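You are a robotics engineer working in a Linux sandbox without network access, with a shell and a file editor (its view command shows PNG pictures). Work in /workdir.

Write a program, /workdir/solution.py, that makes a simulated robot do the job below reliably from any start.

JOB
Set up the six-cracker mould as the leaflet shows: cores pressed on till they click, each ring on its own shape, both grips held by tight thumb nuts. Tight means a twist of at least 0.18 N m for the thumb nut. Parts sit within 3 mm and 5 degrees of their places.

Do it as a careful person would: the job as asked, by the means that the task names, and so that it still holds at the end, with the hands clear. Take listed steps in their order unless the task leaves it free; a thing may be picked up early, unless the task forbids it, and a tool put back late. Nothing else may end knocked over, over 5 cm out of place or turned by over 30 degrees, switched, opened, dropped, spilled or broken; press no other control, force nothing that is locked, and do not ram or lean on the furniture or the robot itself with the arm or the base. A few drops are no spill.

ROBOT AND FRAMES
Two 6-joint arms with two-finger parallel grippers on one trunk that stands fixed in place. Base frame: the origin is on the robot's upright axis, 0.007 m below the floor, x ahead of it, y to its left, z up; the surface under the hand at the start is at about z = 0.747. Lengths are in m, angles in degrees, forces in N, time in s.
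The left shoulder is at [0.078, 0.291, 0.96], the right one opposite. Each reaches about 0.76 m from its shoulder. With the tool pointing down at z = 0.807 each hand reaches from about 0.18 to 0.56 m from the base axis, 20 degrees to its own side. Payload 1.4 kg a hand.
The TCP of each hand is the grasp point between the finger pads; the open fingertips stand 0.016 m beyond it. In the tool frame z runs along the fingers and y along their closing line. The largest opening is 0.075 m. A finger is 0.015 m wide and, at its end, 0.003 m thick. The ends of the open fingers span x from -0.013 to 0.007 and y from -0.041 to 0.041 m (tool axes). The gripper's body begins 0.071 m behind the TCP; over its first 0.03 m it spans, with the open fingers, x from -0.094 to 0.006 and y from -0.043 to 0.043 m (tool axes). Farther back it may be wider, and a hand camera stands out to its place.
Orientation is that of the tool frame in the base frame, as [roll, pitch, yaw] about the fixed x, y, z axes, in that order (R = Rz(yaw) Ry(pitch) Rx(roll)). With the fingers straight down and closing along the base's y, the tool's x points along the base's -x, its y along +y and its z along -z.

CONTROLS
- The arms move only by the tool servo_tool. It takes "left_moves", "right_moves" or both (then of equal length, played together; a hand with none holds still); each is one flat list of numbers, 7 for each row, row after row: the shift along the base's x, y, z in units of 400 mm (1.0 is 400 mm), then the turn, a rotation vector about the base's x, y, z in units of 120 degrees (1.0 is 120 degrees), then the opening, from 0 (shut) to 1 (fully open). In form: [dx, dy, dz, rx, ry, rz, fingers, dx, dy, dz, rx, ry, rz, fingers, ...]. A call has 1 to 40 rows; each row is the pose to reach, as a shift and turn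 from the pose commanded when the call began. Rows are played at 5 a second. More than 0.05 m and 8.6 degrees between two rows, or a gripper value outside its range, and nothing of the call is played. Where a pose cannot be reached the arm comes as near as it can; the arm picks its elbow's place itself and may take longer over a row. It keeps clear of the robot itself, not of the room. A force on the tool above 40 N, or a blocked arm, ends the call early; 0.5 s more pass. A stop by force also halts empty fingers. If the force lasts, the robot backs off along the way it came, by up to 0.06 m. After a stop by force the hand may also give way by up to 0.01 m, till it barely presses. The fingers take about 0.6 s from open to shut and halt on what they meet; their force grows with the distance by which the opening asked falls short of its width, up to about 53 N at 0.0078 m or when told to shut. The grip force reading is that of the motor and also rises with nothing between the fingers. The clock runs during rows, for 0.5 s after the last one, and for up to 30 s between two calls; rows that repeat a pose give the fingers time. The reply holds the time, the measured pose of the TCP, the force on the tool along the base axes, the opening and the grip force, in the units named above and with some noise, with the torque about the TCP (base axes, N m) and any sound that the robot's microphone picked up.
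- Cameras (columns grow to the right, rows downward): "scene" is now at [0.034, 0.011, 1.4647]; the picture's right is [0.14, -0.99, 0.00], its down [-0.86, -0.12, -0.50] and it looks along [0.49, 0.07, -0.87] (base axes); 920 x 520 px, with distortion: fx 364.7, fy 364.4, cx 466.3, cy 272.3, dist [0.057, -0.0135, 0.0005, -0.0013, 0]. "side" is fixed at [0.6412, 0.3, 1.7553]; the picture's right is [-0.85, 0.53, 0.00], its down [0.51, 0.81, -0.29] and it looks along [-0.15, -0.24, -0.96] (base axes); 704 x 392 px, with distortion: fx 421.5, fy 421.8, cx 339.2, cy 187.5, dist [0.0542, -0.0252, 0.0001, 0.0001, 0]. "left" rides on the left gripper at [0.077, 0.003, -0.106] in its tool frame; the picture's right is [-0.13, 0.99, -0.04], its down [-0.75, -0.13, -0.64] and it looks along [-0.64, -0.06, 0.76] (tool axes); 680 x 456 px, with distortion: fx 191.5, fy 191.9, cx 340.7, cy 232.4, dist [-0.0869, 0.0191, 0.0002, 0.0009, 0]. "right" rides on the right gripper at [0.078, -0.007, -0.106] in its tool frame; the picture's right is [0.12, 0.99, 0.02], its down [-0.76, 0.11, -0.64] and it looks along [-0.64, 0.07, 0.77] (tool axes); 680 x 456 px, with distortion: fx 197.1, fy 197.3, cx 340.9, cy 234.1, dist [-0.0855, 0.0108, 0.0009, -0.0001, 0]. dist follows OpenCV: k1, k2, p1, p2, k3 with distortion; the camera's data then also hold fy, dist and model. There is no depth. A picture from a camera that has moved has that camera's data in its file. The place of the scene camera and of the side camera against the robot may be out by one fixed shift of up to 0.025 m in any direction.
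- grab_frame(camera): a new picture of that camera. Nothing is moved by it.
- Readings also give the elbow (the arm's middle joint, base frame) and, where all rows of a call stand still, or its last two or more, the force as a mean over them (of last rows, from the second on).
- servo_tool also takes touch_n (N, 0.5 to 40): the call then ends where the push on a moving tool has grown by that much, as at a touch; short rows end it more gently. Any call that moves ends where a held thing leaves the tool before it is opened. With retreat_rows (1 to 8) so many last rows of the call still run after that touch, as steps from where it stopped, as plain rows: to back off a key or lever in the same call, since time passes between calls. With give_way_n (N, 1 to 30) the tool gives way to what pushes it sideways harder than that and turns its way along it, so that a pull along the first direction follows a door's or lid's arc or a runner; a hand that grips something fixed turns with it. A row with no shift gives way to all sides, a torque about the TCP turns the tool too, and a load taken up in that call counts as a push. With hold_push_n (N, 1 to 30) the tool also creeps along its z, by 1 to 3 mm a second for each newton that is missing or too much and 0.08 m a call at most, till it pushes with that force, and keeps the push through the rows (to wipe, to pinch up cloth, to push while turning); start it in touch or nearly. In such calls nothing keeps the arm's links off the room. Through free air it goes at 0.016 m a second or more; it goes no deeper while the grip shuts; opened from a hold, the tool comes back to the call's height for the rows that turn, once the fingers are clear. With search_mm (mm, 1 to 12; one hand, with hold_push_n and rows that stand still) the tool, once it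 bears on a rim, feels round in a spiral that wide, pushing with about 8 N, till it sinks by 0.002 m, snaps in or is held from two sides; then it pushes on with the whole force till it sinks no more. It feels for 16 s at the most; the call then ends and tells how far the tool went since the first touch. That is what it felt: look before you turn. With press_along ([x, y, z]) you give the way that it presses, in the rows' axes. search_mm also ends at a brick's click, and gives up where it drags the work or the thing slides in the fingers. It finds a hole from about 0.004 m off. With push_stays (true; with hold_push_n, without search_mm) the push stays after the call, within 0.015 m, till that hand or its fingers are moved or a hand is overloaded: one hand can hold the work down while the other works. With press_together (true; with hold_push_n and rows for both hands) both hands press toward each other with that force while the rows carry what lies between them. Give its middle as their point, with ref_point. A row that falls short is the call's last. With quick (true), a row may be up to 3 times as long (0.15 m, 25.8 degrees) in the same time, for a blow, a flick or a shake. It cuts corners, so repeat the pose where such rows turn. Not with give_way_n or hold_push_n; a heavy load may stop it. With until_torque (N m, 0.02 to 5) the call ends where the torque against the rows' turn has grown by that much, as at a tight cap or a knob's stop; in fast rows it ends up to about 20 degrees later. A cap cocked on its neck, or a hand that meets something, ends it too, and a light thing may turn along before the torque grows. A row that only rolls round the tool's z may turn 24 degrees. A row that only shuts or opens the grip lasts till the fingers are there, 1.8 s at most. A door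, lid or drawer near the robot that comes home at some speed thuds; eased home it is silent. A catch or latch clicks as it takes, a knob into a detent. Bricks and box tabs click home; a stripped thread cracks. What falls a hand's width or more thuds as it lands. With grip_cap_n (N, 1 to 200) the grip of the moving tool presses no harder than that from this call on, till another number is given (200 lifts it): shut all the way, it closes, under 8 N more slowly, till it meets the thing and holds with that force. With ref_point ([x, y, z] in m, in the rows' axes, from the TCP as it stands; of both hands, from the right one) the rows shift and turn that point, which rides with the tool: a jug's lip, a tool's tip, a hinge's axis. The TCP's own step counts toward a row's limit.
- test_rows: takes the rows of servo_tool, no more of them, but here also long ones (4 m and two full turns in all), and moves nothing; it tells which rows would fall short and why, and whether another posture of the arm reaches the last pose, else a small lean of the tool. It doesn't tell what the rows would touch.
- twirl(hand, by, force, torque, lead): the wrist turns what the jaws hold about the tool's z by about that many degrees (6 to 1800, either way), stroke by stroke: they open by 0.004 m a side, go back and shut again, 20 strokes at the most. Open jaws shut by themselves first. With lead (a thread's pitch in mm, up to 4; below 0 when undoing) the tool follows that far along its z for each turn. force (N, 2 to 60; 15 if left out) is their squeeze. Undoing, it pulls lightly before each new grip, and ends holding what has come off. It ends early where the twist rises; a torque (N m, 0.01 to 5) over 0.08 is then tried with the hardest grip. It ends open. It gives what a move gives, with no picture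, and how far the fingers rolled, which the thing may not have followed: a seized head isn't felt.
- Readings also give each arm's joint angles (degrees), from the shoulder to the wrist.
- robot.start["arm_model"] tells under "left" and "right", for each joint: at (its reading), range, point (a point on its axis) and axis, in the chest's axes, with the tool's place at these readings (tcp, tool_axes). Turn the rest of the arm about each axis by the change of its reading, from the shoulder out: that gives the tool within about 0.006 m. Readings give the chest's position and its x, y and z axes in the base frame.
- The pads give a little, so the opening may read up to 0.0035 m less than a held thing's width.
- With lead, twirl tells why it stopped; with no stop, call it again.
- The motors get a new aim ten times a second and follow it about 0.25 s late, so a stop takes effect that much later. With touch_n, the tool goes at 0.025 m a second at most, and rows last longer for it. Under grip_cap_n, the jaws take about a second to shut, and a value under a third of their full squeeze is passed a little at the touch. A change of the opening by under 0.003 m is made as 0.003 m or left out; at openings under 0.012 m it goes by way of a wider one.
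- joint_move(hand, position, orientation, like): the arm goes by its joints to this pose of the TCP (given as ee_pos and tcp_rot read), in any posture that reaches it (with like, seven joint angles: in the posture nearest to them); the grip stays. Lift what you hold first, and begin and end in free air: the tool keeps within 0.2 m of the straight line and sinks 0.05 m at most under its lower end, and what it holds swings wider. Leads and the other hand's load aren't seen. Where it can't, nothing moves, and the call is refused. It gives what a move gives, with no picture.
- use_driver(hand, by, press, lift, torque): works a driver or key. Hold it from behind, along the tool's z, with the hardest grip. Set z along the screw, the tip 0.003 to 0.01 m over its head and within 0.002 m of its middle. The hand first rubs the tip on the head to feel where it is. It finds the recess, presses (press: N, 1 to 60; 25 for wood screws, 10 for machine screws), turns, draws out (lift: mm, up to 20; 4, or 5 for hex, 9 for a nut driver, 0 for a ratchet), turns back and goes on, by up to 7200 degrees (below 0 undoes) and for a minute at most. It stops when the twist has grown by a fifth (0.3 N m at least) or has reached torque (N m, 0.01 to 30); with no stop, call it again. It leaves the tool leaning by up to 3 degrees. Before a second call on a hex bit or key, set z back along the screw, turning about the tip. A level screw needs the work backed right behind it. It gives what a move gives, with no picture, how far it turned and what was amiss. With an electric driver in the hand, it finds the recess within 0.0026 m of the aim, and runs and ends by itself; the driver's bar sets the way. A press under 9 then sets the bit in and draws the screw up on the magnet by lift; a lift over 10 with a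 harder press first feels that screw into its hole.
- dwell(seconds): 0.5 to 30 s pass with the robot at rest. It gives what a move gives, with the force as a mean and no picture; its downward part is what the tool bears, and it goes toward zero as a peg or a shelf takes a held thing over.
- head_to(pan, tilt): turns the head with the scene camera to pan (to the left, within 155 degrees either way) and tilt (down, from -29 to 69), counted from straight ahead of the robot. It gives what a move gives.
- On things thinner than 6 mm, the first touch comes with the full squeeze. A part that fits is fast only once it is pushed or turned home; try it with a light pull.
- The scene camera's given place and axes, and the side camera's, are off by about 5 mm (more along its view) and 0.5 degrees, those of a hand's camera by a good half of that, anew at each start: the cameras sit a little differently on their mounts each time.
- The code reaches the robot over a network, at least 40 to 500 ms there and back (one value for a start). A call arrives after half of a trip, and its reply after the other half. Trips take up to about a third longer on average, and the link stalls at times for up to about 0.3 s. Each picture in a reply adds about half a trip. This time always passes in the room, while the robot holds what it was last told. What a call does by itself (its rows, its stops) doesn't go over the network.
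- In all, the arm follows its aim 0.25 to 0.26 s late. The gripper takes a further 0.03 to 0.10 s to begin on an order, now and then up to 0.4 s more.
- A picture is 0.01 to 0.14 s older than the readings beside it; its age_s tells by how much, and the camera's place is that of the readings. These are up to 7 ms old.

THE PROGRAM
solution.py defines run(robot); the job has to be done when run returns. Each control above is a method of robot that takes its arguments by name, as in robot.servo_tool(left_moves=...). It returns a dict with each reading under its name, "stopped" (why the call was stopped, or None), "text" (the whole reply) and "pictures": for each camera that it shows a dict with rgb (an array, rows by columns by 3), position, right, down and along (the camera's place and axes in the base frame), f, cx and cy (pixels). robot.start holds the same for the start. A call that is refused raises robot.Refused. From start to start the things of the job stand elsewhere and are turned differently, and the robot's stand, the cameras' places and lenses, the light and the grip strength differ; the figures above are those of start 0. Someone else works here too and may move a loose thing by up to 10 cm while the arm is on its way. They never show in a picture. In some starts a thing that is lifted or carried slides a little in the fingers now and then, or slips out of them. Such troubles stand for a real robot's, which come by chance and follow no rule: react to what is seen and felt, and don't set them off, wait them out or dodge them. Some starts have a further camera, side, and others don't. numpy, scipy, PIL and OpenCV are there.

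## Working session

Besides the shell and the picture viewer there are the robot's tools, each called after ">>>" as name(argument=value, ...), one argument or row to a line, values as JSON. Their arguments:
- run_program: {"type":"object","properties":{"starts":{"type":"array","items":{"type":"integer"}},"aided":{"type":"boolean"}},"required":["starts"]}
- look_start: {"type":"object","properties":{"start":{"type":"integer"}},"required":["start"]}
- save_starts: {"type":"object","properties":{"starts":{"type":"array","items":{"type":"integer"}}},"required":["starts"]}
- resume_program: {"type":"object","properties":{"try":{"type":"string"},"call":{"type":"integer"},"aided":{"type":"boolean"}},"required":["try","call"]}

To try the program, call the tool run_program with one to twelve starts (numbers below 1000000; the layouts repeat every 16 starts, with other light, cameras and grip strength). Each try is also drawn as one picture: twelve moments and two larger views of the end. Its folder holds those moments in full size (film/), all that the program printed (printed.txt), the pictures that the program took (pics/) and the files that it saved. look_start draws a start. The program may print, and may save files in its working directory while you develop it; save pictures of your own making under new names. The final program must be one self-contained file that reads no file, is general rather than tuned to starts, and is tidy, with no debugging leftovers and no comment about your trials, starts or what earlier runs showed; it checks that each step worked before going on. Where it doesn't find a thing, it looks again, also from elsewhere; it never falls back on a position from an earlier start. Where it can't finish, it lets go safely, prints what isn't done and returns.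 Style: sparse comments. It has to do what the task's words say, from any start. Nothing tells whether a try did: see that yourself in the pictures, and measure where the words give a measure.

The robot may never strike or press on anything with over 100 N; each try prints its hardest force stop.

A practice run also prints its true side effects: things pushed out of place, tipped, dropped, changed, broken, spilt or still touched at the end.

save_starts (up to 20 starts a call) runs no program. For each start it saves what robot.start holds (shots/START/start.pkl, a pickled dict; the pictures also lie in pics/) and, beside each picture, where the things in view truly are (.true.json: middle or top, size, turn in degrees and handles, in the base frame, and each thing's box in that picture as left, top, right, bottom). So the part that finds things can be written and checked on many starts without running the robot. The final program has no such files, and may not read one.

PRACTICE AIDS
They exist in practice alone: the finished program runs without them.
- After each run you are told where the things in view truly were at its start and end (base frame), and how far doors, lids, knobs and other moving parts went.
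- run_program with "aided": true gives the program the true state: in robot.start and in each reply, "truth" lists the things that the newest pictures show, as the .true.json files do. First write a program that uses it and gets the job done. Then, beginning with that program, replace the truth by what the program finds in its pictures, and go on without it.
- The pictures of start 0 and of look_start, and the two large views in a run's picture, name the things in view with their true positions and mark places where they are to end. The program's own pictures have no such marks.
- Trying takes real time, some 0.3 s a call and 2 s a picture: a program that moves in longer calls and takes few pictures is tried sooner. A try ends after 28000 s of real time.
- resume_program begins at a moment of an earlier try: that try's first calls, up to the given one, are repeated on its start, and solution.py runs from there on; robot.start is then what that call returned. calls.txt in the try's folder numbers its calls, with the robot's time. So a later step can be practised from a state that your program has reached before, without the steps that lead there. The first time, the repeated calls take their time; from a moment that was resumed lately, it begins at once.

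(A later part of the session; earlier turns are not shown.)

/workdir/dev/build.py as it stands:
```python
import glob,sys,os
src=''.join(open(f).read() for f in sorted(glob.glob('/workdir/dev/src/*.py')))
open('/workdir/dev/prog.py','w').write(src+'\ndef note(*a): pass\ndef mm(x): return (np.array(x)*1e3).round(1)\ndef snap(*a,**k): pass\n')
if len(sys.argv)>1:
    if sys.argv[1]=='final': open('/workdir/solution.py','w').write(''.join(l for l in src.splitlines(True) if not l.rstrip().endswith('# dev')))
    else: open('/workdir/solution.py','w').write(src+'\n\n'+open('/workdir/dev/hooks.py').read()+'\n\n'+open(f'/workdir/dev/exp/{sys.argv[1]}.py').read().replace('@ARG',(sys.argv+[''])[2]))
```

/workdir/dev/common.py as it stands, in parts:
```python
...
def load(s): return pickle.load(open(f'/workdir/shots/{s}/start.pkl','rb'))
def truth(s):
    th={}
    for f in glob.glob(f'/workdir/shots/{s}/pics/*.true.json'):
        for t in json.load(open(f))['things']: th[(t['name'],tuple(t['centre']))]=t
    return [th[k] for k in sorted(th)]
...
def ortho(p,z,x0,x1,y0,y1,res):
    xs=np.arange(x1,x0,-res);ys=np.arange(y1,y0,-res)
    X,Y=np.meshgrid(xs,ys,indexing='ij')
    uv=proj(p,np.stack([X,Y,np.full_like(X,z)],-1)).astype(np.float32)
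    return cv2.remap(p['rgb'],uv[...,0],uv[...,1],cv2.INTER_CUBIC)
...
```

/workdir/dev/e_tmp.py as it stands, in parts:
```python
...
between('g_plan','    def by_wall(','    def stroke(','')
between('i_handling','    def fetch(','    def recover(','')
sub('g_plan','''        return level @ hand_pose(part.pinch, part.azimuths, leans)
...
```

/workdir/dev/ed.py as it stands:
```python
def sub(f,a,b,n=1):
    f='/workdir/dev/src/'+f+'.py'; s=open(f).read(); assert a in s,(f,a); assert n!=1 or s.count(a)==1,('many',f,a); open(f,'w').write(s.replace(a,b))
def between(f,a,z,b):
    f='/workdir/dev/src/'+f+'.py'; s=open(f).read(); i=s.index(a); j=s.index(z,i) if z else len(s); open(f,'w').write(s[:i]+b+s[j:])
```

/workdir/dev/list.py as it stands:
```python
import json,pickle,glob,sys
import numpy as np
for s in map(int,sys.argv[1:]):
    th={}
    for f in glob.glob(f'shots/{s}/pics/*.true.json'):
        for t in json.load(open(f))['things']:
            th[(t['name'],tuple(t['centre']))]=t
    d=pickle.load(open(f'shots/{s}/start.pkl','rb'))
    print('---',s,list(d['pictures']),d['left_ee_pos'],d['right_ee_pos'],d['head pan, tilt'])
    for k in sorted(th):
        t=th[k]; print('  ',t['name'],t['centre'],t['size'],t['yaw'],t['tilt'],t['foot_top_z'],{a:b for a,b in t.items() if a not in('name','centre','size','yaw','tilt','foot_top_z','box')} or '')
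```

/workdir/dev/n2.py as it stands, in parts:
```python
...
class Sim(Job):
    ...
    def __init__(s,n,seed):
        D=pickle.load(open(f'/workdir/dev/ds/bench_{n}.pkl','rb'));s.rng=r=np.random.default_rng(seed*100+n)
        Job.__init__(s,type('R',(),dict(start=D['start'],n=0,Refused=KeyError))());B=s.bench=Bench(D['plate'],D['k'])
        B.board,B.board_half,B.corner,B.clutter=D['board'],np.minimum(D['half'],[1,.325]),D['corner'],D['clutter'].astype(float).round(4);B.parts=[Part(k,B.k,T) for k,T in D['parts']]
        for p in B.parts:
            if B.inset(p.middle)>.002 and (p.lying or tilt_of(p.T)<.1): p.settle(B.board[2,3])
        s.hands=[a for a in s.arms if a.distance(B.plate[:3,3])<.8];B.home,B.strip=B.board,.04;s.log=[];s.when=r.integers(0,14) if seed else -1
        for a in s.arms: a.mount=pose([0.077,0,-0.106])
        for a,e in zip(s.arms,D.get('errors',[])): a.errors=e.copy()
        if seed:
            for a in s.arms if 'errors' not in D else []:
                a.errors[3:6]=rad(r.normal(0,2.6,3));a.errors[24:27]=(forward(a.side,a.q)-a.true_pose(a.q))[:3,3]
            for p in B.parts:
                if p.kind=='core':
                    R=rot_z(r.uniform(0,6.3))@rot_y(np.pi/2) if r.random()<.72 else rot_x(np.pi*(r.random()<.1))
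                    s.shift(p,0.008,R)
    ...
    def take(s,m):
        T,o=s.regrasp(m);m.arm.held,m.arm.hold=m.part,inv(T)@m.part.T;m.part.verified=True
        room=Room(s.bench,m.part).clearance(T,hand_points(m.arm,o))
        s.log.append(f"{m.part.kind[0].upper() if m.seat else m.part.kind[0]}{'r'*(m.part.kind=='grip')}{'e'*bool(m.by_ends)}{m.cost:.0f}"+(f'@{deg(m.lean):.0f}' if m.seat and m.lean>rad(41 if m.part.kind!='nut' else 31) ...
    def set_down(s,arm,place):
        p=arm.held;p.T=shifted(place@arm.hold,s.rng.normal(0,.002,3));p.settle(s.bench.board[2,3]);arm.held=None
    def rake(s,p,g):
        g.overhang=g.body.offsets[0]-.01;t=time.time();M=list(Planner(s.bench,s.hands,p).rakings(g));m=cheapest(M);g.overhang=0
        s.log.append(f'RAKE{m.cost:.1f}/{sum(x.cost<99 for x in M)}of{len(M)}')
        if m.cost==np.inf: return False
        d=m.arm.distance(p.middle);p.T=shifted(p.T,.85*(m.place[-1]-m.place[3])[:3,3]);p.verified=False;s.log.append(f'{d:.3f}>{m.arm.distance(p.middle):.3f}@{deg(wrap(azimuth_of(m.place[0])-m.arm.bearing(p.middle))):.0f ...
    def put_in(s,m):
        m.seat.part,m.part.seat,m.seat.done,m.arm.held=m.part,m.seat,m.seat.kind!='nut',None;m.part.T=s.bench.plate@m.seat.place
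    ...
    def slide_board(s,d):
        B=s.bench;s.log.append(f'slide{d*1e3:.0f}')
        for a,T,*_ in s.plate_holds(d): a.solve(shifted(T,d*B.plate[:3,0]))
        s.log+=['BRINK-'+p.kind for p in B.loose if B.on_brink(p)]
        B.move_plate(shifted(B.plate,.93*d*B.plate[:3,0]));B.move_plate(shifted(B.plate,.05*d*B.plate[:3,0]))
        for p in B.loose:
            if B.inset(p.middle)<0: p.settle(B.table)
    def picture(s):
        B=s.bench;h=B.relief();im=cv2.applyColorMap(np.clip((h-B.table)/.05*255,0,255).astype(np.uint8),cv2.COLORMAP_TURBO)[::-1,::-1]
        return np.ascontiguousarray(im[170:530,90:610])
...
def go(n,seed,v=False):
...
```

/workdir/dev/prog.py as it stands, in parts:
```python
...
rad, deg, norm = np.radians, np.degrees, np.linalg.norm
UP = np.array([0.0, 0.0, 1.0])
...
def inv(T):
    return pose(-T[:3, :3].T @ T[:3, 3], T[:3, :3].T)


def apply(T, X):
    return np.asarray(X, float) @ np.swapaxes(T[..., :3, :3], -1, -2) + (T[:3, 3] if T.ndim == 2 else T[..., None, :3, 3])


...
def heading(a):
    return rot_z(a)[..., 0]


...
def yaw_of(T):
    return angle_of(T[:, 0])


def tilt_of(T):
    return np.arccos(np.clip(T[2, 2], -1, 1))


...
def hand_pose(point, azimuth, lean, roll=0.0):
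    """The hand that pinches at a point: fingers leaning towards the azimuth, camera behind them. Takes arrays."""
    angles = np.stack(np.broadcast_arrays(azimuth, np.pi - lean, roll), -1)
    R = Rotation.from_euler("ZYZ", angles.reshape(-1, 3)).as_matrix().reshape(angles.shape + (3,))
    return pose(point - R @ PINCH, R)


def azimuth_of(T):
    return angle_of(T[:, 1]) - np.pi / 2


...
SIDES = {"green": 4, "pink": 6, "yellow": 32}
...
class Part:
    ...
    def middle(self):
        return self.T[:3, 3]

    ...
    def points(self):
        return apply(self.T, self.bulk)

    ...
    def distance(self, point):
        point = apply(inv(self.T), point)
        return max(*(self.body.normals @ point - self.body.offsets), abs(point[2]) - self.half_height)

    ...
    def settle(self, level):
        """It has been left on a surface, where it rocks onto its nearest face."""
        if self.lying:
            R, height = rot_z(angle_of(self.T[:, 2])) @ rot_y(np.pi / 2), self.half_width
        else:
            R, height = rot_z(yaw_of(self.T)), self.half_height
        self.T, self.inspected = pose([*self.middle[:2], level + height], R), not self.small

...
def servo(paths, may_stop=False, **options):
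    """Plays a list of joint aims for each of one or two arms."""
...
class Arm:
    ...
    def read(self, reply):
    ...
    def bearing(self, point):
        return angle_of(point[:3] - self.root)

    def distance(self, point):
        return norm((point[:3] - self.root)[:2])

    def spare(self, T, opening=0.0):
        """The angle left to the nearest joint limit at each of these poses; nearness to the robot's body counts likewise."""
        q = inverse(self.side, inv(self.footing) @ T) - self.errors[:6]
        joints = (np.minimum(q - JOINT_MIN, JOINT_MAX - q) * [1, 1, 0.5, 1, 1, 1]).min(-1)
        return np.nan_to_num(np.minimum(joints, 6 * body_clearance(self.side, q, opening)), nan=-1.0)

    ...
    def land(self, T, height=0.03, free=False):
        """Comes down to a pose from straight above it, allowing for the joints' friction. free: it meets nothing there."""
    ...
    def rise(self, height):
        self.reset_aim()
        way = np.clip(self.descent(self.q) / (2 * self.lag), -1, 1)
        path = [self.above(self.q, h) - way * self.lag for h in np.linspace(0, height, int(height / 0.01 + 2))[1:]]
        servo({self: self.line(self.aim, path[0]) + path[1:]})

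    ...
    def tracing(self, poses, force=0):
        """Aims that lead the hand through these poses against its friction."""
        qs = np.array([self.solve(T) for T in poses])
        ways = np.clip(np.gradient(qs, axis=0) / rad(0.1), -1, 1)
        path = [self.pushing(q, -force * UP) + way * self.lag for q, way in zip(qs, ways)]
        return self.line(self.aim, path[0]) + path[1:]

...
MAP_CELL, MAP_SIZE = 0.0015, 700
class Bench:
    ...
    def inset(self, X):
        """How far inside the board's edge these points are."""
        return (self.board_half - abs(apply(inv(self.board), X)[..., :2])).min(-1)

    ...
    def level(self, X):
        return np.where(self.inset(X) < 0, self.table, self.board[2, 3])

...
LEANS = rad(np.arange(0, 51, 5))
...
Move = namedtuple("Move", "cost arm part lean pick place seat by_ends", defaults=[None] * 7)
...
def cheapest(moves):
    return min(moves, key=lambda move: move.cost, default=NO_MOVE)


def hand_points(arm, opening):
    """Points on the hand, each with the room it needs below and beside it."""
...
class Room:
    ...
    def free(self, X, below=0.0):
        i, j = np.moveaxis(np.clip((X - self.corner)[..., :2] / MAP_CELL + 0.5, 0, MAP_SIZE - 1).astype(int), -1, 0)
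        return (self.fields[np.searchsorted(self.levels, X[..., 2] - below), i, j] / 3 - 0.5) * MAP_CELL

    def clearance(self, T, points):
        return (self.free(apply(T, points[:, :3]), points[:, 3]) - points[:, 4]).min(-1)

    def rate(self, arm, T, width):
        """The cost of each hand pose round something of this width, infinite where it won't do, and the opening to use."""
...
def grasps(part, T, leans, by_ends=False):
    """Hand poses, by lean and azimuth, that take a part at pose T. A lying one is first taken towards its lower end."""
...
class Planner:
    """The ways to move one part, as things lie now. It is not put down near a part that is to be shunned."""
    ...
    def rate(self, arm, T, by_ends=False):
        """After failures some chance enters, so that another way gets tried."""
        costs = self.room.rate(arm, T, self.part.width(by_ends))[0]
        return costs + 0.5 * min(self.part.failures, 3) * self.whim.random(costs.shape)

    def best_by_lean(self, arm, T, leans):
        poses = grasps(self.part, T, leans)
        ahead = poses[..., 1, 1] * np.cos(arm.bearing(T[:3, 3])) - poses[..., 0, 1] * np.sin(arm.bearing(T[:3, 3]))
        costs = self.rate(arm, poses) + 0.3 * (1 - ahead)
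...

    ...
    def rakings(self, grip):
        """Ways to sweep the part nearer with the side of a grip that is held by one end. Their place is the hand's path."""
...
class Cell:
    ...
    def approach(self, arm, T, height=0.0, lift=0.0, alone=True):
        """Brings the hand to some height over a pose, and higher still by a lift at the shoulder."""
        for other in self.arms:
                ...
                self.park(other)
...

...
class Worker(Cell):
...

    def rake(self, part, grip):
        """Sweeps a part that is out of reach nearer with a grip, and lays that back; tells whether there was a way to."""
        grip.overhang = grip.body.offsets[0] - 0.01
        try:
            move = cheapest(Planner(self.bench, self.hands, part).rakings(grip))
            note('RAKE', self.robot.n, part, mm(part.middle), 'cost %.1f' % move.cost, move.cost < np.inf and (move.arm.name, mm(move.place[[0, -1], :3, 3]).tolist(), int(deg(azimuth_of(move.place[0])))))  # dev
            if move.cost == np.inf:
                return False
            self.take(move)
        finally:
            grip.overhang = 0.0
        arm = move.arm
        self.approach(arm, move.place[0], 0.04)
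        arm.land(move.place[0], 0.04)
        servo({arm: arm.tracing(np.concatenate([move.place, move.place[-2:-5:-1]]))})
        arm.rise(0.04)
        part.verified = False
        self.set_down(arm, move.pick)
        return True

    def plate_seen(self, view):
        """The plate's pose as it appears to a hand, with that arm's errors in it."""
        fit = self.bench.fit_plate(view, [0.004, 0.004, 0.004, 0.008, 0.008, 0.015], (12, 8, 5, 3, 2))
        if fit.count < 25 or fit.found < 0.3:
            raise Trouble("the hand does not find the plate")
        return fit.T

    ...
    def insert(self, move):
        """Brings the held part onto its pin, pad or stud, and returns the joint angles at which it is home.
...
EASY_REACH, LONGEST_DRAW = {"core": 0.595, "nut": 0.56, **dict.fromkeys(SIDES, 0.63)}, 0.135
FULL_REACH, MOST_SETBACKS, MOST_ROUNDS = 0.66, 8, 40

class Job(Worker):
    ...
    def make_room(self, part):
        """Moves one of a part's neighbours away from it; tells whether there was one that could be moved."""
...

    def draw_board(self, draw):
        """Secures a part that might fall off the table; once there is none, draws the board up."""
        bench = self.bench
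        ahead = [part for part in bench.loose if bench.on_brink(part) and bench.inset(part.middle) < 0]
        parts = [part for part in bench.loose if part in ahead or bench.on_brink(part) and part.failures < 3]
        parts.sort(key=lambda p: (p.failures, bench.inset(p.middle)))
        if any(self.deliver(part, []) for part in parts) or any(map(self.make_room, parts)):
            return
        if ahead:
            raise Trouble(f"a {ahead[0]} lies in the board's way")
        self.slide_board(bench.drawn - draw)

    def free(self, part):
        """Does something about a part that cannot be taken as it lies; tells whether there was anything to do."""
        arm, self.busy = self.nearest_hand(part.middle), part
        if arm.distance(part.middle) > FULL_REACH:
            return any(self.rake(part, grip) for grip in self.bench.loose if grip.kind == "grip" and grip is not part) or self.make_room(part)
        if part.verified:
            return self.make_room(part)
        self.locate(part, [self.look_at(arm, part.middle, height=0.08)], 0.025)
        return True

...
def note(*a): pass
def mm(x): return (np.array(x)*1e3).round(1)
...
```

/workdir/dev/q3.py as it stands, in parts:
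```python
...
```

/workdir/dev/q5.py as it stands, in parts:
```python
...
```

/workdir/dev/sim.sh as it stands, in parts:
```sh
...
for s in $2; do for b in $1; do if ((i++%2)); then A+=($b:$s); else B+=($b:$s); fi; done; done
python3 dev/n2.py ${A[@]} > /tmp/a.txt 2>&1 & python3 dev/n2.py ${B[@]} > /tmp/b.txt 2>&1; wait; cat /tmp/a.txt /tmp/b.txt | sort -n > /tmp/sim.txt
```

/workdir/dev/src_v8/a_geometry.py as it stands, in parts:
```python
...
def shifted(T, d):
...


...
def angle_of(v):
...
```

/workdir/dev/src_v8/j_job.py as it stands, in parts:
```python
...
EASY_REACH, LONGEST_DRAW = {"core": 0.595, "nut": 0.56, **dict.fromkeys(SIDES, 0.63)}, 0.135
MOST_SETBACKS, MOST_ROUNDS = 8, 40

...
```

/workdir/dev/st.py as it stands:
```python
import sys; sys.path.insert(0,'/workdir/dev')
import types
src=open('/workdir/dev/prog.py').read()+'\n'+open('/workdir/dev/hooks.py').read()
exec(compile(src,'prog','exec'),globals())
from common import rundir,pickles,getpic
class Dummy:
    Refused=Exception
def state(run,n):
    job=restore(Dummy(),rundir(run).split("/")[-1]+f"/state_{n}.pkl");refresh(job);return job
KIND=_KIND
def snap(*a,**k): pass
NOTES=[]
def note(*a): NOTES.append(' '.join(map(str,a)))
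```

```bash
cd /workdir; python3 - <<'E'
s=open('dev/n2.py').read()
s=s.replace("        s.hands=[a for a","""        X=np.dstack([np.moveaxis(np.indices((MAP_SIZE,MAP_SIZE)),0,-1)*MAP_CELL+B.corner[:2],np.zeros((MAP_SIZE,MAP_SIZE))])
        for p in B.parts: B.clutter[(abs(B.clutter-B.table-.025)<.003)&(apply(inv(B.board),X)[...,0]>B.board_half[0])&(norm((X-p.middle)[...,:2],axis=-1)<p.body.radius+.065)]=B.clutter.min()
        s.hands=[a for a""")
open('dev/n2.py','w').write(s)
E
python3 dev/n2.py 178:0 146:0 v1 2>&1 | tail -5;python3 dev/q5.py | tail -n +2 | grep -v ^left | head -30
```

```text
178:0 FAIL no part for the near right green ring can be had 8s 4 c5 c2 slide-135 c2 c2 y5 RAKEinf/0of44 RAKE-4.4/2of44 0.769>0.751@-1,0s RAKEinf/0of14 RAKEinf/0of14 RAKEinf/0of14 RAKEinf/0of14 RAKEinf/0of14 RAKEinf/0of14 RAKEinf/0of14 RAKEinf/0of14
TROUBLE 19 no part for the near right green ring can be had ['advance']
146:0 FAIL no part for the near right green ring can be had 9s 4 ce6 c2 slide-135 c2 c2 RAKE-5.9/7of58 0.697>0.672@2,0s y3 RAKEinf/0of46 RAKE-3.4/1of46 0.777>0.759@-1,0s RAKEinf/0of23 RAKEinf/0of23 RAKEinf/0of23 RAKEinf/0of23 RAKEinf/0of23 RAKEinf/0of23 RAKEinf/0of23 RAKEinf/0of23
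TROUBLE 20 no part for the near right green ring can be had ['advance']
[379.5 162.8 753. ] 94.47453726116504 [('left', array([0.1659, 0.1659, 0.1659]), np.float64(0.862)), ('right', array([0.0706, 0.0706,    inf]), np.float64(0.751))]
[413.9 -43.8 753. ] 88.83735927150958 [('left', array([1.1534, 1.1534, 1.3438]), np.float64(0.862)), ('right', array([0.1217, 0.1217, 0.1217]), np.float64(0.751))]
```

```bash
cd /workdir; cat > dev/q6.py <<'E'
from n2 import *
s=Sim(178,0);B=s.bench;a=s.arms[1];print(a.root,deg(a.errors[:6]),B.k,B.table)
for lean in (45,50,55):
  o=[]
  for sl in (0,10,20,30,45,-10,-20,-30):
    r=np.arange(.6,.75,.001);P=a.root*[1,1,0]+r[:,None]*heading(.22)+(B.table+.019)*UP
    o.append(r[a.spare(hand_pose(P,.22+rad(sl),rad(lean)),.04)>rad(1.5)].max().round(3))
  print(lean,np.array(o))
p=max(B.parts,key=lambda p:p.middle[0]);print(p.middle,deg(yaw_of(p.T)),deg(a.bearing(p.middle)))
E
python3 dev/q6.py; python3 dev/tr.py 34_78 square 1 2000 | cut -c1-100 | head -5; python3 dev/list.py 14 | grep -i ring | cut -c1-120
```

```text
[ 0.0428 -0.3066  0.9671] [-0.3234  0.2557  0.6868 -6.3561 -1.2876  1.5653] 1.017435247500802 0.7337027981403906
45 [0.676 0.674 0.667 0.657 0.632 0.673 0.667 0.656]
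50 [0.693 0.691 0.684 0.672 0.645 0.69  0.683 0.671]
55 [0.708 0.706 0.698 0.686 0.657 0.706 0.698 0.685]
[ 0.7905 -0.1268  0.7526] 57.71511966633375 13.520642354157308
281 squ [491 321 750] y56 t0 squ [ 785 -125  747] y-34 t8
414 squ [487 315 787] y54 t3
417 squ [588 163 812] y96 t0
420 squ [587 164 767] y96 t0
569 squ [ 809 -115  742] y-63 t0
   round ring [0.692, -0.183, 0.75] [0.058, 0.058, 0.02] -96.0 0 [0.74, 0.76] 
   round ring [0.748, 0.341, 0.747] [0.058, 0.058, 0.02] 97.0 11 [0.732, 0.763] 
   six-sided ring [0.577, -0.132, 0.75] [0.055, 0.063, 0.02] 57.0 0 [0.74, 0.76] 
   six-sided ring [0.592, 0.312, 0.75] [0.055, 0.063, 0.02] 22.0 0 [0.74, 0.76] 
   square ring [0.506, 0.322, 0.75] [0.053, 0.053, 0.02] 57.0 0 [0.74, 0.76] 
   square ring [0.789, -0.125, 0.75] [0.053, 0.053, 0.02] -34.0 13 [0.732, 0.768] 
```

```bash
cd /workdir; python3 - <<'E'
import sys;sys.path.insert(0,'dev')
from common import *
for s in range(16):
    T=[t for t in truth(s) if t['name'] in('round ring','square ring','six-sided ring')]
    d=sorted([(round(min(np.hypot(t['centre'][0]-.06,t['centre'][1]-y) for y in(.3,-.3)),3),t['name'][:3],t['tilt']) for t in T])[::-1]
    print(s,[(float(a),b,c) for a,b,c in d[:2]])
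p=load(14)['pictures']['scene'];cv2.imwrite('dev/t.png',cv2.resize(ortho(p,.75,.35,1.0,-.5,.55,.0015)[...,::-1],None,fx=1,fy=1))
E
```

```text
0 [(0.643, 'rou', 11), (0.516, 'squ', 0)]
1 [(0.707, 'squ', 0), (0.668, 'squ', 0)]
2 [(0.63, 'squ', 0), (0.56, 'rou', 0)]
3 [(0.637, 'rou', 0), (0.542, 'six', 0)]
4 [(0.558, 'squ', 0), (0.538, 'squ', 14)]
5 [(0.704, 'squ', 0), (0.689, 'rou', 0)]
6 [(0.677, 'squ', 0), (0.636, 'rou', 0)]
7 [(0.692, 'squ', 0), (0.625, 'rou', 0)]
8 [(0.708, 'rou', 0), (0.641, 'squ', 0)]
9 [(0.624, 'rou', 0), (0.617, 'squ', 0)]
10 [(0.725, 'rou', 0), (0.649, 'squ', 0)]
11 [(0.702, 'squ', 0), (0.625, 'rou', 12)]
12 [(0.683, 'rou', 0), (0.622, 'rou', 0)]
13 [(0.692, 'rou', 11), (0.601, 'squ', 0)]
14 [(0.75, 'squ', 13), (0.689, 'rou', 11)]
15 [(0.708, 'six', 0), (0.707, 'squ', 0)]
```

```bash
cd /workdir; cat > dev/q5.py <<'E'
from n2 import *
st.MOST_SETBACKS=0;Sim.rake=lambda *a:False
s=go(178,0);B=s.bench;part=[q for q in B.loose if q.kind=='green'][0];grip=[q for q in B.loose if q.kind=='grip'][1];arm=s.arms[1]
grip.overhang=grip.body.offsets[0]-.01;source=Planner(B,s.hands,grip);self=Planner(B,s.hands,part)
(cost,), (pick,) = source.best_by_lean(arm, grip.T, LEANS[-1])
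bar = np.pad(apply(inv(pick), np.linspace(grip.points, np.roll(grip.points, 1, 0), 9).reshape(-1, 3)), ((0, 0), (0, 2)))
for slant, beyond, length in itertools.product(rad(np.arange(-20, 21, 8)), (0.01,), (0.06, 0.09, 0.12)):
    azimuth = arm.bearing(part.middle) + slant
    along, across, way = heading(azimuth + np.sign(slant) * rad([0, 90, 110]))
    touched = part.points[(part.points @ across).argmin()]
    start = touched + (max((part.middle - touched) @ along, 0) + beyond - grip.overhang - grip.body.offsets[0]) * along-grip.half_width*across
    start[2] = part.middle[2] + grip.pinch[2] + 0.007
    run = np.arange(-0.01, length, 0.004)[:, None] * way
    path, gain = hand_pose(start + run, azimuth, LEANS[-1]), arm.distance(part.middle) - arm.distance(part.middle + run[-1])
    print(round(deg(slant)),length,'gain',mm(gain),'bar',mm(self.room.clearance(path, bar)[[0,-1]]),'ring',mm(self.room.free(part.middle + run, 0.005).min()),'spare',deg(arm.spare(path).min()).round(),'hand',mm(source.room.clearance(path,hand_points(arm,.044))[[0,-1]]))
cv2.imwrite('dev/t2.png',s.picture())
E
python3 dev/q5.py | tail -n +2
```

```text
-20 0.06 gain 35.9 bar [20.8 -0.8] ring 64.2 spare -57.0 hand [-11.8  -5.7]
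-20 0.09 gain 52.2 bar [20.8 -0.8] ring 41.2 spare -57.0 hand [-11.8  16.8]
-20 0.12 gain 70.0 bar [20.8 -0.8] ring 14.8 spare -57.0 hand [-11.8  43.2]
-12 0.06 gain 29.1 bar [16.2 -0.8] ring 57.2 spare 4.0 hand [-15.8  20.9]
-12 0.09 gain 41.9 bar [16.2 -0.8] ring 35.8 spare 4.0 hand [-15.8  46.4]
-12 0.12 gain 55.5 bar [16.2 -0.8] ring 6.8 spare 4.0 hand [-15.8  33.5]
-4 0.06 gain 21.7 bar [ 8.2 -0.8] ring 51.8 spare 13.0 hand [ 0.3 41.4]
-4 0.09 gain 30.8 bar [ 8.2 -0.8] ring 31.2 spare 13.0 hand [ 0.3 39. ]
-4 0.12 gain 40.0 bar [ 8.2 -0.8] ring 0.8 spare 13.0 hand [0.3 8. ]
4 0.06 gain 21.7 bar [ 9.8 -0.8] ring 77.2 spare 13.0 hand [-15.8  41.5]
4 0.09 gain 30.8 bar [ 9.8 -0.8] ring 75.2 spare 13.0 hand [-15.8  38.4]
4 0.12 gain 40.0 bar [ 9.8 -0.8] ring 70.2 spare 13.0 hand [-15.8  10.9]
12 0.06 gain 29.1 bar [-0.8 -0.8] ring 84.2 spare 4.0 hand [-18.8   7.2]
12 0.09 gain 41.9 bar [-0.8 -0.8] ring 77.2 spare 4.0 hand [-18.8  28.2]
12 0.12 gain 55.5 bar [-0.8 -0.8] ring 57.2 spare 4.0 hand [-18.8  35. ]
20 0.06 gain 35.9 bar [-0.8 -0.8] ring 89.2 spare -57.0 hand [-18.8 -18.8]
20 0.09 gain 52.2 bar [-0.8 -0.8] ring 68.2 spare -57.0 hand [-18.8  -6.7]
20 0.12 gain 70.0 bar [-0.8 -0.8] ring 45.3 spare -57.0 hand [-18.8  14.8]
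```

View /workdir/dev/t.png

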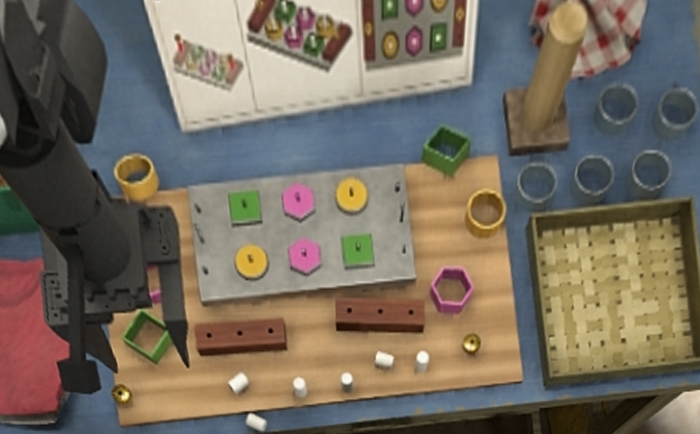

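```bash
cd /workdir/dev; grep -n "def shifted" -A3 src/a_geometry.py; grep -n "def heading" -A3 src/a_geometry.py; cat > /tmp/e2.py <<'E'
import sys; sys.path.insert(0,'/workdir/dev')
from ed import *
between('g_plan','    def rakings','    def uprightings','''    def rakings(self, grip):
        """Ways to rake the part nearer with a grip that the rolled hand holds by one end. Their place is the hand's path."""
        part, source = self.part, Planner(self.bench, self.hands, grip)
        rod = apply(grip.T, np.linspace(grip.bulk, grip.bulk * [0, 1, 1], 6).reshape(-1, 3))
        for arm, lean in itertools.product(self.hands, LEANS[4::2]):
            (cost,), (pick,) = source.best_by_lean(arm, grip.T, lean)
            for turn, reach, roll in rad(list(itertools.product((-10, 0, 10), (60, 66, 72, 78), (-90, 90)))) if cost < np.inf else []:
                T = hand_pose(np.zeros(3), arm.bearing(part.middle) + turn, reach, roll)
                X = apply(T @ inv(pick), rod)
                along, way = heading(angle_of(X.mean(0)) + np.array([0, -roll]))
                start = (part.middle @ along + 0.04 - (X @ along).max()) * along + ((part.points @ way).min() - (X @ way).max()) * way
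                start += (self.bench.level(part.middle) + 0.003 - X[:, 2].min()) * UP
                run = np.arange(-0.008, 0.12, 0.004)[:, None] * way
                clear = self.room.free(X + start + run[:, None]).min(1) > 0.002
                clear &= self.room.free(part.middle + run, 0.005) > part.body.radius
                run = run[np.logical_and.accumulate(clear)]
                if len(run) > 10:
                    path, gain = shifted(T, start + run), arm.distance(part.middle) - arm.distance(part.middle + run[-1])
                    yield Move(cost + source.rate(arm, path).max() + 100 * (start[2] - part.middle[2] - gain), arm, grip, lean, pick, path)

''')
E
python3 /tmp/e2.py; cd ..; sed -i "s/@{deg(wrap(azimuth_of(m.place\[0\])-m.arm.bearing(p.middle))):.0f}/@{deg(m.lean):.0f}>{180-deg(tilt_of(m.place[0])):.0f},{mm((m.place[-1]-m.place[0])[:2,3])},q{deg(m.arm.solve(m.place[0])).round()},d{deg(m.arm.descent(m.arm.solve(m.place[0]))).round(1)}/" dev/n2.py; python3 dev/build.py >/dev/null; python3 dev/n2.py 178:0 146:0 2>&1 | tail -5
```

```text
57:def shifted(T, d):
58-    return pose(T[..., :3, 3] + d, T[..., :3, :3])
59-
60-
65:def heading(a):
66-    return rot_z(a)[..., 0]
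67-
68-
178:0 FAIL no part for the near right green ring can be had 9s 4 c5 c2 slide-135 c2 c2 y5 RAKE-2.0/1of105 0.769>0.710@40>72,[-61.7 -88.6],q[ 19.  94.  29. -10.   6.  91.],d[  1.1   8.6   0.3 -19.8   4.8   2. ],0s RAKE0.0/5of24 0.710>0.688@20>72,[-34.2 -20.7],q[ 15.  88.  44. -19.   7.  91.],d[ 1.1  6.5 -4.  -4.6  4.6  2. ],0s RAKEinf/0of0 RAKEinf/0of0 RAKEinf/0of0 RAKEinf/0of0 RAKEinf/0of0 RAKEinf/0of0 RAKEinf/0of0 RAKEinf/0of0
146:0 FAIL no part for the near right green ring can be had 9s 4 ce6 c2 slide-135 c2 c2 RAKE-6.6/41of94 0.697>0.619@20>72,[-110.7   55.9],q[ -1.  80.  62. -35.  -8.  82.],d[ 1.1  4.2 -2.  -1.5  4.6  2. ],0s RAKEinf/0of91 RAKE-0.2/4of64 0.777>0.737@50>72,[-37.  -84.2],q[ 18.  89.  39. -15.   6.  90.],d[  1.1   7.3  -1.3 -12.5   4.6   2. ],0s RAKEinf/0of27 RAKEinf/0of13 RAKEinf/0of27 RAKEinf/0of13 RAKEinf/0of27 RAKEinf/0of13 RAKEinf/0of27 RAKEinf/0of13
```

```bash
cd /workdir/dev; cat > /tmp/e2.py <<'E'
import sys; sys.path.insert(0,'/workdir/dev')
from ed import *
between('g_plan','    def rakings','    def uprightings','''    def rakings(self, grip):
        """Ways to draw a ring nearer with a grip that is held by one end and slopes into it. Their place is the hand's path."""
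        ring, source = self.part, Planner(self.bench, self.hands, grip)
        rim = self.bench.level(ring.points).max() + 2 * ring.half_height
        for arm, lean in itertools.product(self.hands, LEANS[-4:]):
            (cost,), (pick,) = source.best_by_lean(arm, grip.T, lean)
            end = apply(inv(pick), grip.middle + grip.body.offsets[0] * heading(azimuth_of(pick)) - grip.half_height * UP)
            for turn, slope, short in itertools.product((-20, -10, 0, 10, 20), (7, 11, 15), (0, 0.007, 0.014)) if cost < np.inf else []:
                azimuth = arm.bearing(ring.middle) + rad(turn)
                run = -np.arange(0, 0.07, 0.003)[:, None] * heading(azimuth)
                run = run[:max(np.logical_and.accumulate(self.room.free(ring.middle + run, 0.003) > ring.body.radius).sum(), 9)]
                T = hand_pose(np.zeros(3), azimuth, lean - rad(slope))
                path = shifted(T, np.r_[ring.middle[:2], rim - 0.012] - short * heading(azimuth) - apply(T, end) + run)
                yield Move(cost + source.rate(arm, path).max() + 200 * short - slope / 4 - len(run) / 8, arm, grip, lean, pick, path)

''')
between('i_handling','    def rake(self','    def plate_seen','''    def rake(self, ring):
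        """Draws a ring that is out of reach nearer with a grip, and lays that back; tells whether there was a way to."""
        grips = [part for part in self.bench.loose if part.kind == "grip"]
        for grip in grips:
            grip.overhang = grip.body.offsets[0] - 0.01
        try:
            move = cheapest(move for grip in grips for move in Planner(self.bench, self.hands, ring).rakings(grip))
            note('RAKE', self.robot.n, ring, mm(ring.middle), 'cost %.1f' % move.cost, move.cost < np.inf and (move.arm.name, mm(move.place[[0, -1], :3, 3]).tolist(), int(deg(azimuth_of(move.place[0]))), deg(move.lean), 180 - deg(tilt_of(move.place[0]))))  # dev
            if move.cost == np.inf:
                return False
            self.take(move)
        finally:
            for grip in grips:
                grip.overhang = 0.0
        arm, ring.verified, ring.failures = move.arm, False, ring.failures + 1
        self.approach(arm, move.place[0], 0.045)
        arm.land(move.place[0], 0.045)
        servo({arm: arm.tracing(move.place)})
        arm.rise(0.05)
        self.set_down(arm, move.pick)
        return True

''')
sub('j_job','''        if arm.distance(part.middle) > FULL_REACH:
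            return any(self.rake(part, grip) for grip in self.bench.loose if grip.kind == "grip" and grip is not part) or self.make_room(part)
''','''        if self.beyond_reach(part):
            return self.rake(part)
''')
sub('j_job','''FULL_REACH, MOST_SETBACKS, MOST_ROUNDS = 0.66, 8, 40''','''MOST_SETBACKS, MOST_ROUNDS = 8, 40''')
sub('j_job','''    def draw_board(self, draw):
        """Secures a part that might fall off the table; once there is none, draws the board up."""
''','''    def beyond_reach(self, part):
        return part.kind in SIDES and all(arm.distance(part.middle) > 0.6 and arm.spare(grasps(part, part.T, LEANS)).max() < rad(3)
                                          for arm in self.hands)

    def draw_board(self, draw):
        """Secures a part that might fall off the table or stay behind out of reach; once there is none, draws the board up."""
''')
sub('j_job','''        self.slide_board(bench.drawn - draw)
''','''        astride = [part for part in bench.loose if -part.half_width < bench.inset(part.middle) < 0.003 and part.failures < 3]
        if not any(self.rake(part) for part in astride if self.beyond_reach(part)):
            self.slide_board(bench.drawn - draw)
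''')
s=open('/workdir/dev/n2.py').read();i=s.index('    def rake(');j=s.index('    def put_in')
open('/workdir/dev/n2.py','w').write(s[:i]+'''    def rake(s,p):
        M=[]
        for g in [q for q in s.bench.loose if q.kind=='grip']: g.overhang=g.body.offsets[0]-.01;M+=list(Planner(s.bench,s.hands,p).rakings(g));g.overhang=0
        m=cheapest(M);s.log.append(f'RAKE{m.cost:.1f}/{sum(x.cost<99 for x in M)}of{len(M)}')
        if m.cost==np.inf: return False
        d=m.arm.distance(p.middle);p.failures+=1;p.T=shifted(p.T,.7*(m.place[-1]-m.place[0])[:3,3]);p.settle(s.bench.level(p.middle));p.verified=False;s.log.append(f'{d:.3f}>{m.arm.distance(p.middle):.3f}@{deg(m.lean):.0f}>{180-deg(tilt_of(m.place[0])):.0f}');return True
'''+s[j:])
E
python3 /tmp/e2.py; cd ..; python3 dev/build.py >/dev/null; python3 dev/n2.py 178:0 146:0 178:1 177:0 2>&1 | tail -5
```

```text
178:0 ok 8s  c5 c2 RAKE-3.5/26of540 0.769>0.732@50>43 RAKE-6.5/324of540 0.695>0.647@45>30 slide-135 c2 c2 t15/154 t35/126 slide121
146:0 ok 8s  ce6 c2 RAKE-3.6/17of540 0.777>0.739@50>43 RAKE-6.6/324of540 0.697>0.650@45>30 slide-135 c2 c2 G3 t15/154 t35/126 slide121
178:1 ok 9s  ce5 ce5 c2 c2 c3 RAKE-3.4/26of540 0.769>0.732@50>43 RAKE-6.5/324of540 0.695>0.647@45>30 slide-135 c5 c2 t15/154 t35/126 slide121
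177:0 ok 7s  c3 ce5 c2 c5 RAKE-6.6/243of360 0.708>0.660@45>30 slide-60 c2 c3 t15/154 t15/154 slide51
```

```bash
cd /workdir; python3 dev/build.py full "{'limit':3000,'troubles':4,94:2,109:2}"
```

```text
(no output)
```

>>> run_program(
  starts=[94,109],
  aided=true,
)

```text
start 94: the program ran to its end; ended at 1101 s after 556 calls; force stops 0; side effects: none; picture: runs/039_start94/film.png
truly, at the start (base frame, m): round ring middle [0.748, 0.341, 0.747], turned 97.0 degrees; six-sided ring middle [0.592, 0.313, 0.75], turned 22.0 degrees; square ring middle [0.506, 0.322, 0.75], turned 57.0 degrees; round ring middle [0.692, -0.182, 0.75], turned -96.0 degrees; six-sided ring middle [0.577, -0.132, 0.75], turned 57.0 degrees; square ring middle [0.789, -0.125, 0.75], turned -34.0 degrees; wooden grip middle [0.505, 0.184, 0.75], turned -86.0 degrees; wooden grip middle [0.539, -0.024, 0.75], turned 89.0 degrees; mould core middle [0.438, 0.188, 0.749], turned 38.0 degrees; mould core middle [0.382, 0.163, 0.741], turned -116.0 degrees; mould core middle [0.429, 0.096, 0.753], turned 24.0 degrees; mould core middle [0.437, 0.026, 0.753], turned 149.0 degrees; mould core middle [0.472, -0.031, 0.749], turned -18.0 degrees; mould core middle [0.468, -0.087, 0.753], turned 35.0 degrees; thumb nut middle [0.419, 0.363, 0.748], turned 128.0 degrees; thumb nut middle [0.497, -0.162, 0.748], turned -35.0 degrees
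truly, at the end (base frame, m): round ring middle [0.689, 0.344, 0.75], turned 101.0 degrees; six-sided ring middle [0.581, 0.311, 0.75], turned 22.0 degrees; square ring middle [0.495, 0.321, 0.75], turned 56.0 degrees; round ring middle [0.679, -0.185, 0.75], turned -96.0 degrees; six-sided ring middle [0.564, -0.134, 0.75], turned 56.0 degrees; square ring middle [0.723, -0.128, 0.75], turned -37.0 degrees; wooden grip middle [0.621, 0.236, 0.767], turned 6.0 degrees; wooden grip middle [0.651, -0.059, 0.767], turned 6.0 degrees; mould core middle [0.658, 0.294, 0.753], turned -145.0 degrees; mould core middle [0.469, 0.055, 0.753], turned 180.0 degrees; mould core middle [0.418, 0.095, 0.753], turned 24.0 degrees; mould core middle [0.424, 0.025, 0.753], turned 149.0 degrees; mould core middle [0.456, -0.031, 0.749], turned 161.0 degrees; mould core middle [0.456, -0.088, 0.753], turned 35.0 degrees; thumb nut middle [0.622, 0.236, 0.784], turned -90.0 degrees; thumb nut middle [0.651, -0.059, 0.784], turned 119.0 degrees

start 109: the program ran to its end; ended at 1182 s after 503 calls; force stops 0; side effects: none; picture: runs/039_start109/film.png
truly, at the start (base frame, m): round ring middle [0.697, -0.031, 0.762], turned -116.0 degrees; six-sided ring middle [0.565, -0.003, 0.765], turned -139.0 degrees; square ring middle [0.509, -0.493, 0.765], turned 164.0 degrees; round ring middle [0.45, -0.021, 0.765], turned 164.0 degrees; six-sided ring middle [0.407, -0.451, 0.765], turned 161.0 degrees; square ring middle [0.613, -0.535, 0.765], turned -32.0 degrees; wooden grip middle [0.438, -0.173, 0.765], turned -88.0 degrees; wooden grip middle [0.415, -0.333, 0.765], turned 86.0 degrees; mould core middle [0.372, -0.127, 0.764], turned -30.0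 degrees; mould core middle [0.3, -0.17, 0.755], turned 177.0 degrees; mould core middle [0.352, -0.249, 0.769], turned -17.0 degrees; mould core middle [0.36, -0.292, 0.764], turned -12.0 degrees; mould core middle [0.328, -0.315, 0.769], turned -10.0 degrees; mould core middle [0.325, -0.427, 0.764], turned -46.0 degrees; thumb nut middle [0.374, -0.044, 0.763], turned 67.0 degrees; thumb nut middle [0.34, -0.454, 0.763], turned -7.0 degrees
truly, at the end (base frame, m): round ring middle [0.647, -0.011, 0.765], turned -119.0 degrees; six-sided ring middle [0.559, -0.003, 0.765], turned -141.0 degrees; square ring middle [0.491, -0.491, 0.765], turned 163.0 degrees; round ring middle [0.443, -0.018, 0.765], turned 163.0 degrees; six-sided ring middle [0.391, -0.447, 0.765], turned 160.0 degrees; square ring middle [0.594, -0.536, 0.765], turned -33.0 degrees; wooden grip middle [0.557, -0.114, 0.782], turned 173.0 degrees; wooden grip middle [0.522, -0.415, 0.782], turned -7.0 degrees; mould core middle [0.38, -0.124, 0.769], turned 117.0 degrees; mould core middle [0.506, -0.053, 0.769], turned 99.0 degrees; mould core middle [0.34, -0.243, 0.769], turned -19.0 degrees; mould core middle [0.406, -0.078, 0.764], turned -17.0 degrees; mould core middle [0.314, -0.31, 0.769], turned -11.0 degrees; mould core middle [0.375, -0.2, 0.764], turned -17.0 degrees; thumb nut middle [0.558, -0.114, 0.8], turned 147.0 degrees; thumb nut middle [0.523, -0.416, 0.8], turned 115.0 degrees
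```

```bash
cd /workdir; for s in 94 109; do grep "RAKE\|TROUBLE\|felt\|END" runs/039_start$s/notes.txt | cut -c1-170; done; python3 dev/nf.py 39_94 39_109; python3 dev/q3.py 39
```

```text
  felt -1.6 [1.7, 1.1, 3.9]
RAKE 130 green ring [ 788.2 -118.4  751.6] cost -3.6 ('right', [[664.0, -125.7, 784.6], [613.1, -128.8, 784.6]], 3, np.float64(50.0), np.float64(42.99999999999997))
RAKE 152 yellow ring [745.  346.3 750.4] cost -6.6 ('left', [[628.0, 359.7, 801.9], [559.4, 367.5, 801.9]], -6, np.float64(45.0), np.float64(30.00000000000003))
  felt -1.2 [-0.4, 0.1, 3.3]
  felt -0.1 [0.1, 0.4, 4.4]
  felt -1.9 [-0.1, -1.9, 1.1]
END calls 556 t 1101.0 real 2175 cpu 44 not done: ['far left core', 'far middle core', 'far right core', 'near left core', 'near middle core', 'near right core', 'far lef
RAKE 161 yellow ring [693.8 -33.  767.3] cost -6.5 ('left', [[586.4, 22.7, 820.8], [525.1, 54.5, 820.8]], -27, np.float64(45.0), np.float64(30.000000000000057))
  felt -0.5 [0.1, 1.1, 1.5]
  felt -0.1 [0.8, -0.8, 2.3]
END calls 503 t 1181.3 real 1981 cpu 35 not done: ['far left core', 'far middle core', 'far right core', 'near left core', 'near middle core', 'near right core', 'far lef
39_94 h0/0.73 
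 M111 t0(true 0 off 7) l20>20 h0/0.61 
 M249 t0(true 0 off 6) l15>15S 5.5 1.8 Tl15.0 h0/0.55 
 M377 t0(true 0 off 3) r25>25S 5.8 6.4 6.3 1.9 Tr35.0
39_109 h0/0.65 
 M255 t0(true 0 off 7) r10>10S 7.4 6.7 1.2 Tr15.0 h0/0.65 
 M373 t0(true 0 off 6) r20>20S 5.2 0.9 Tr15.0
039_109 | r15 n14 g0.9 z1.1 s3 [0.5] | r15 n14 g0.6 z1.2 s3 [0.37]
039_94 | l15 n16 g1.9 z-0.6 s2 [0.35] | r35 n21 g4.2 z2.2 s7 [0.42]
```

```bash
cd /workdir; cp -r dev/src dev/src_v9; python3 dev/build.py full "{'limit':6000,'troubles':6}"; df -h /workdir | tail -1; du -sh runs
```

```text
/dev/vda        252G   22G   60G  27% /
19G	runs
```

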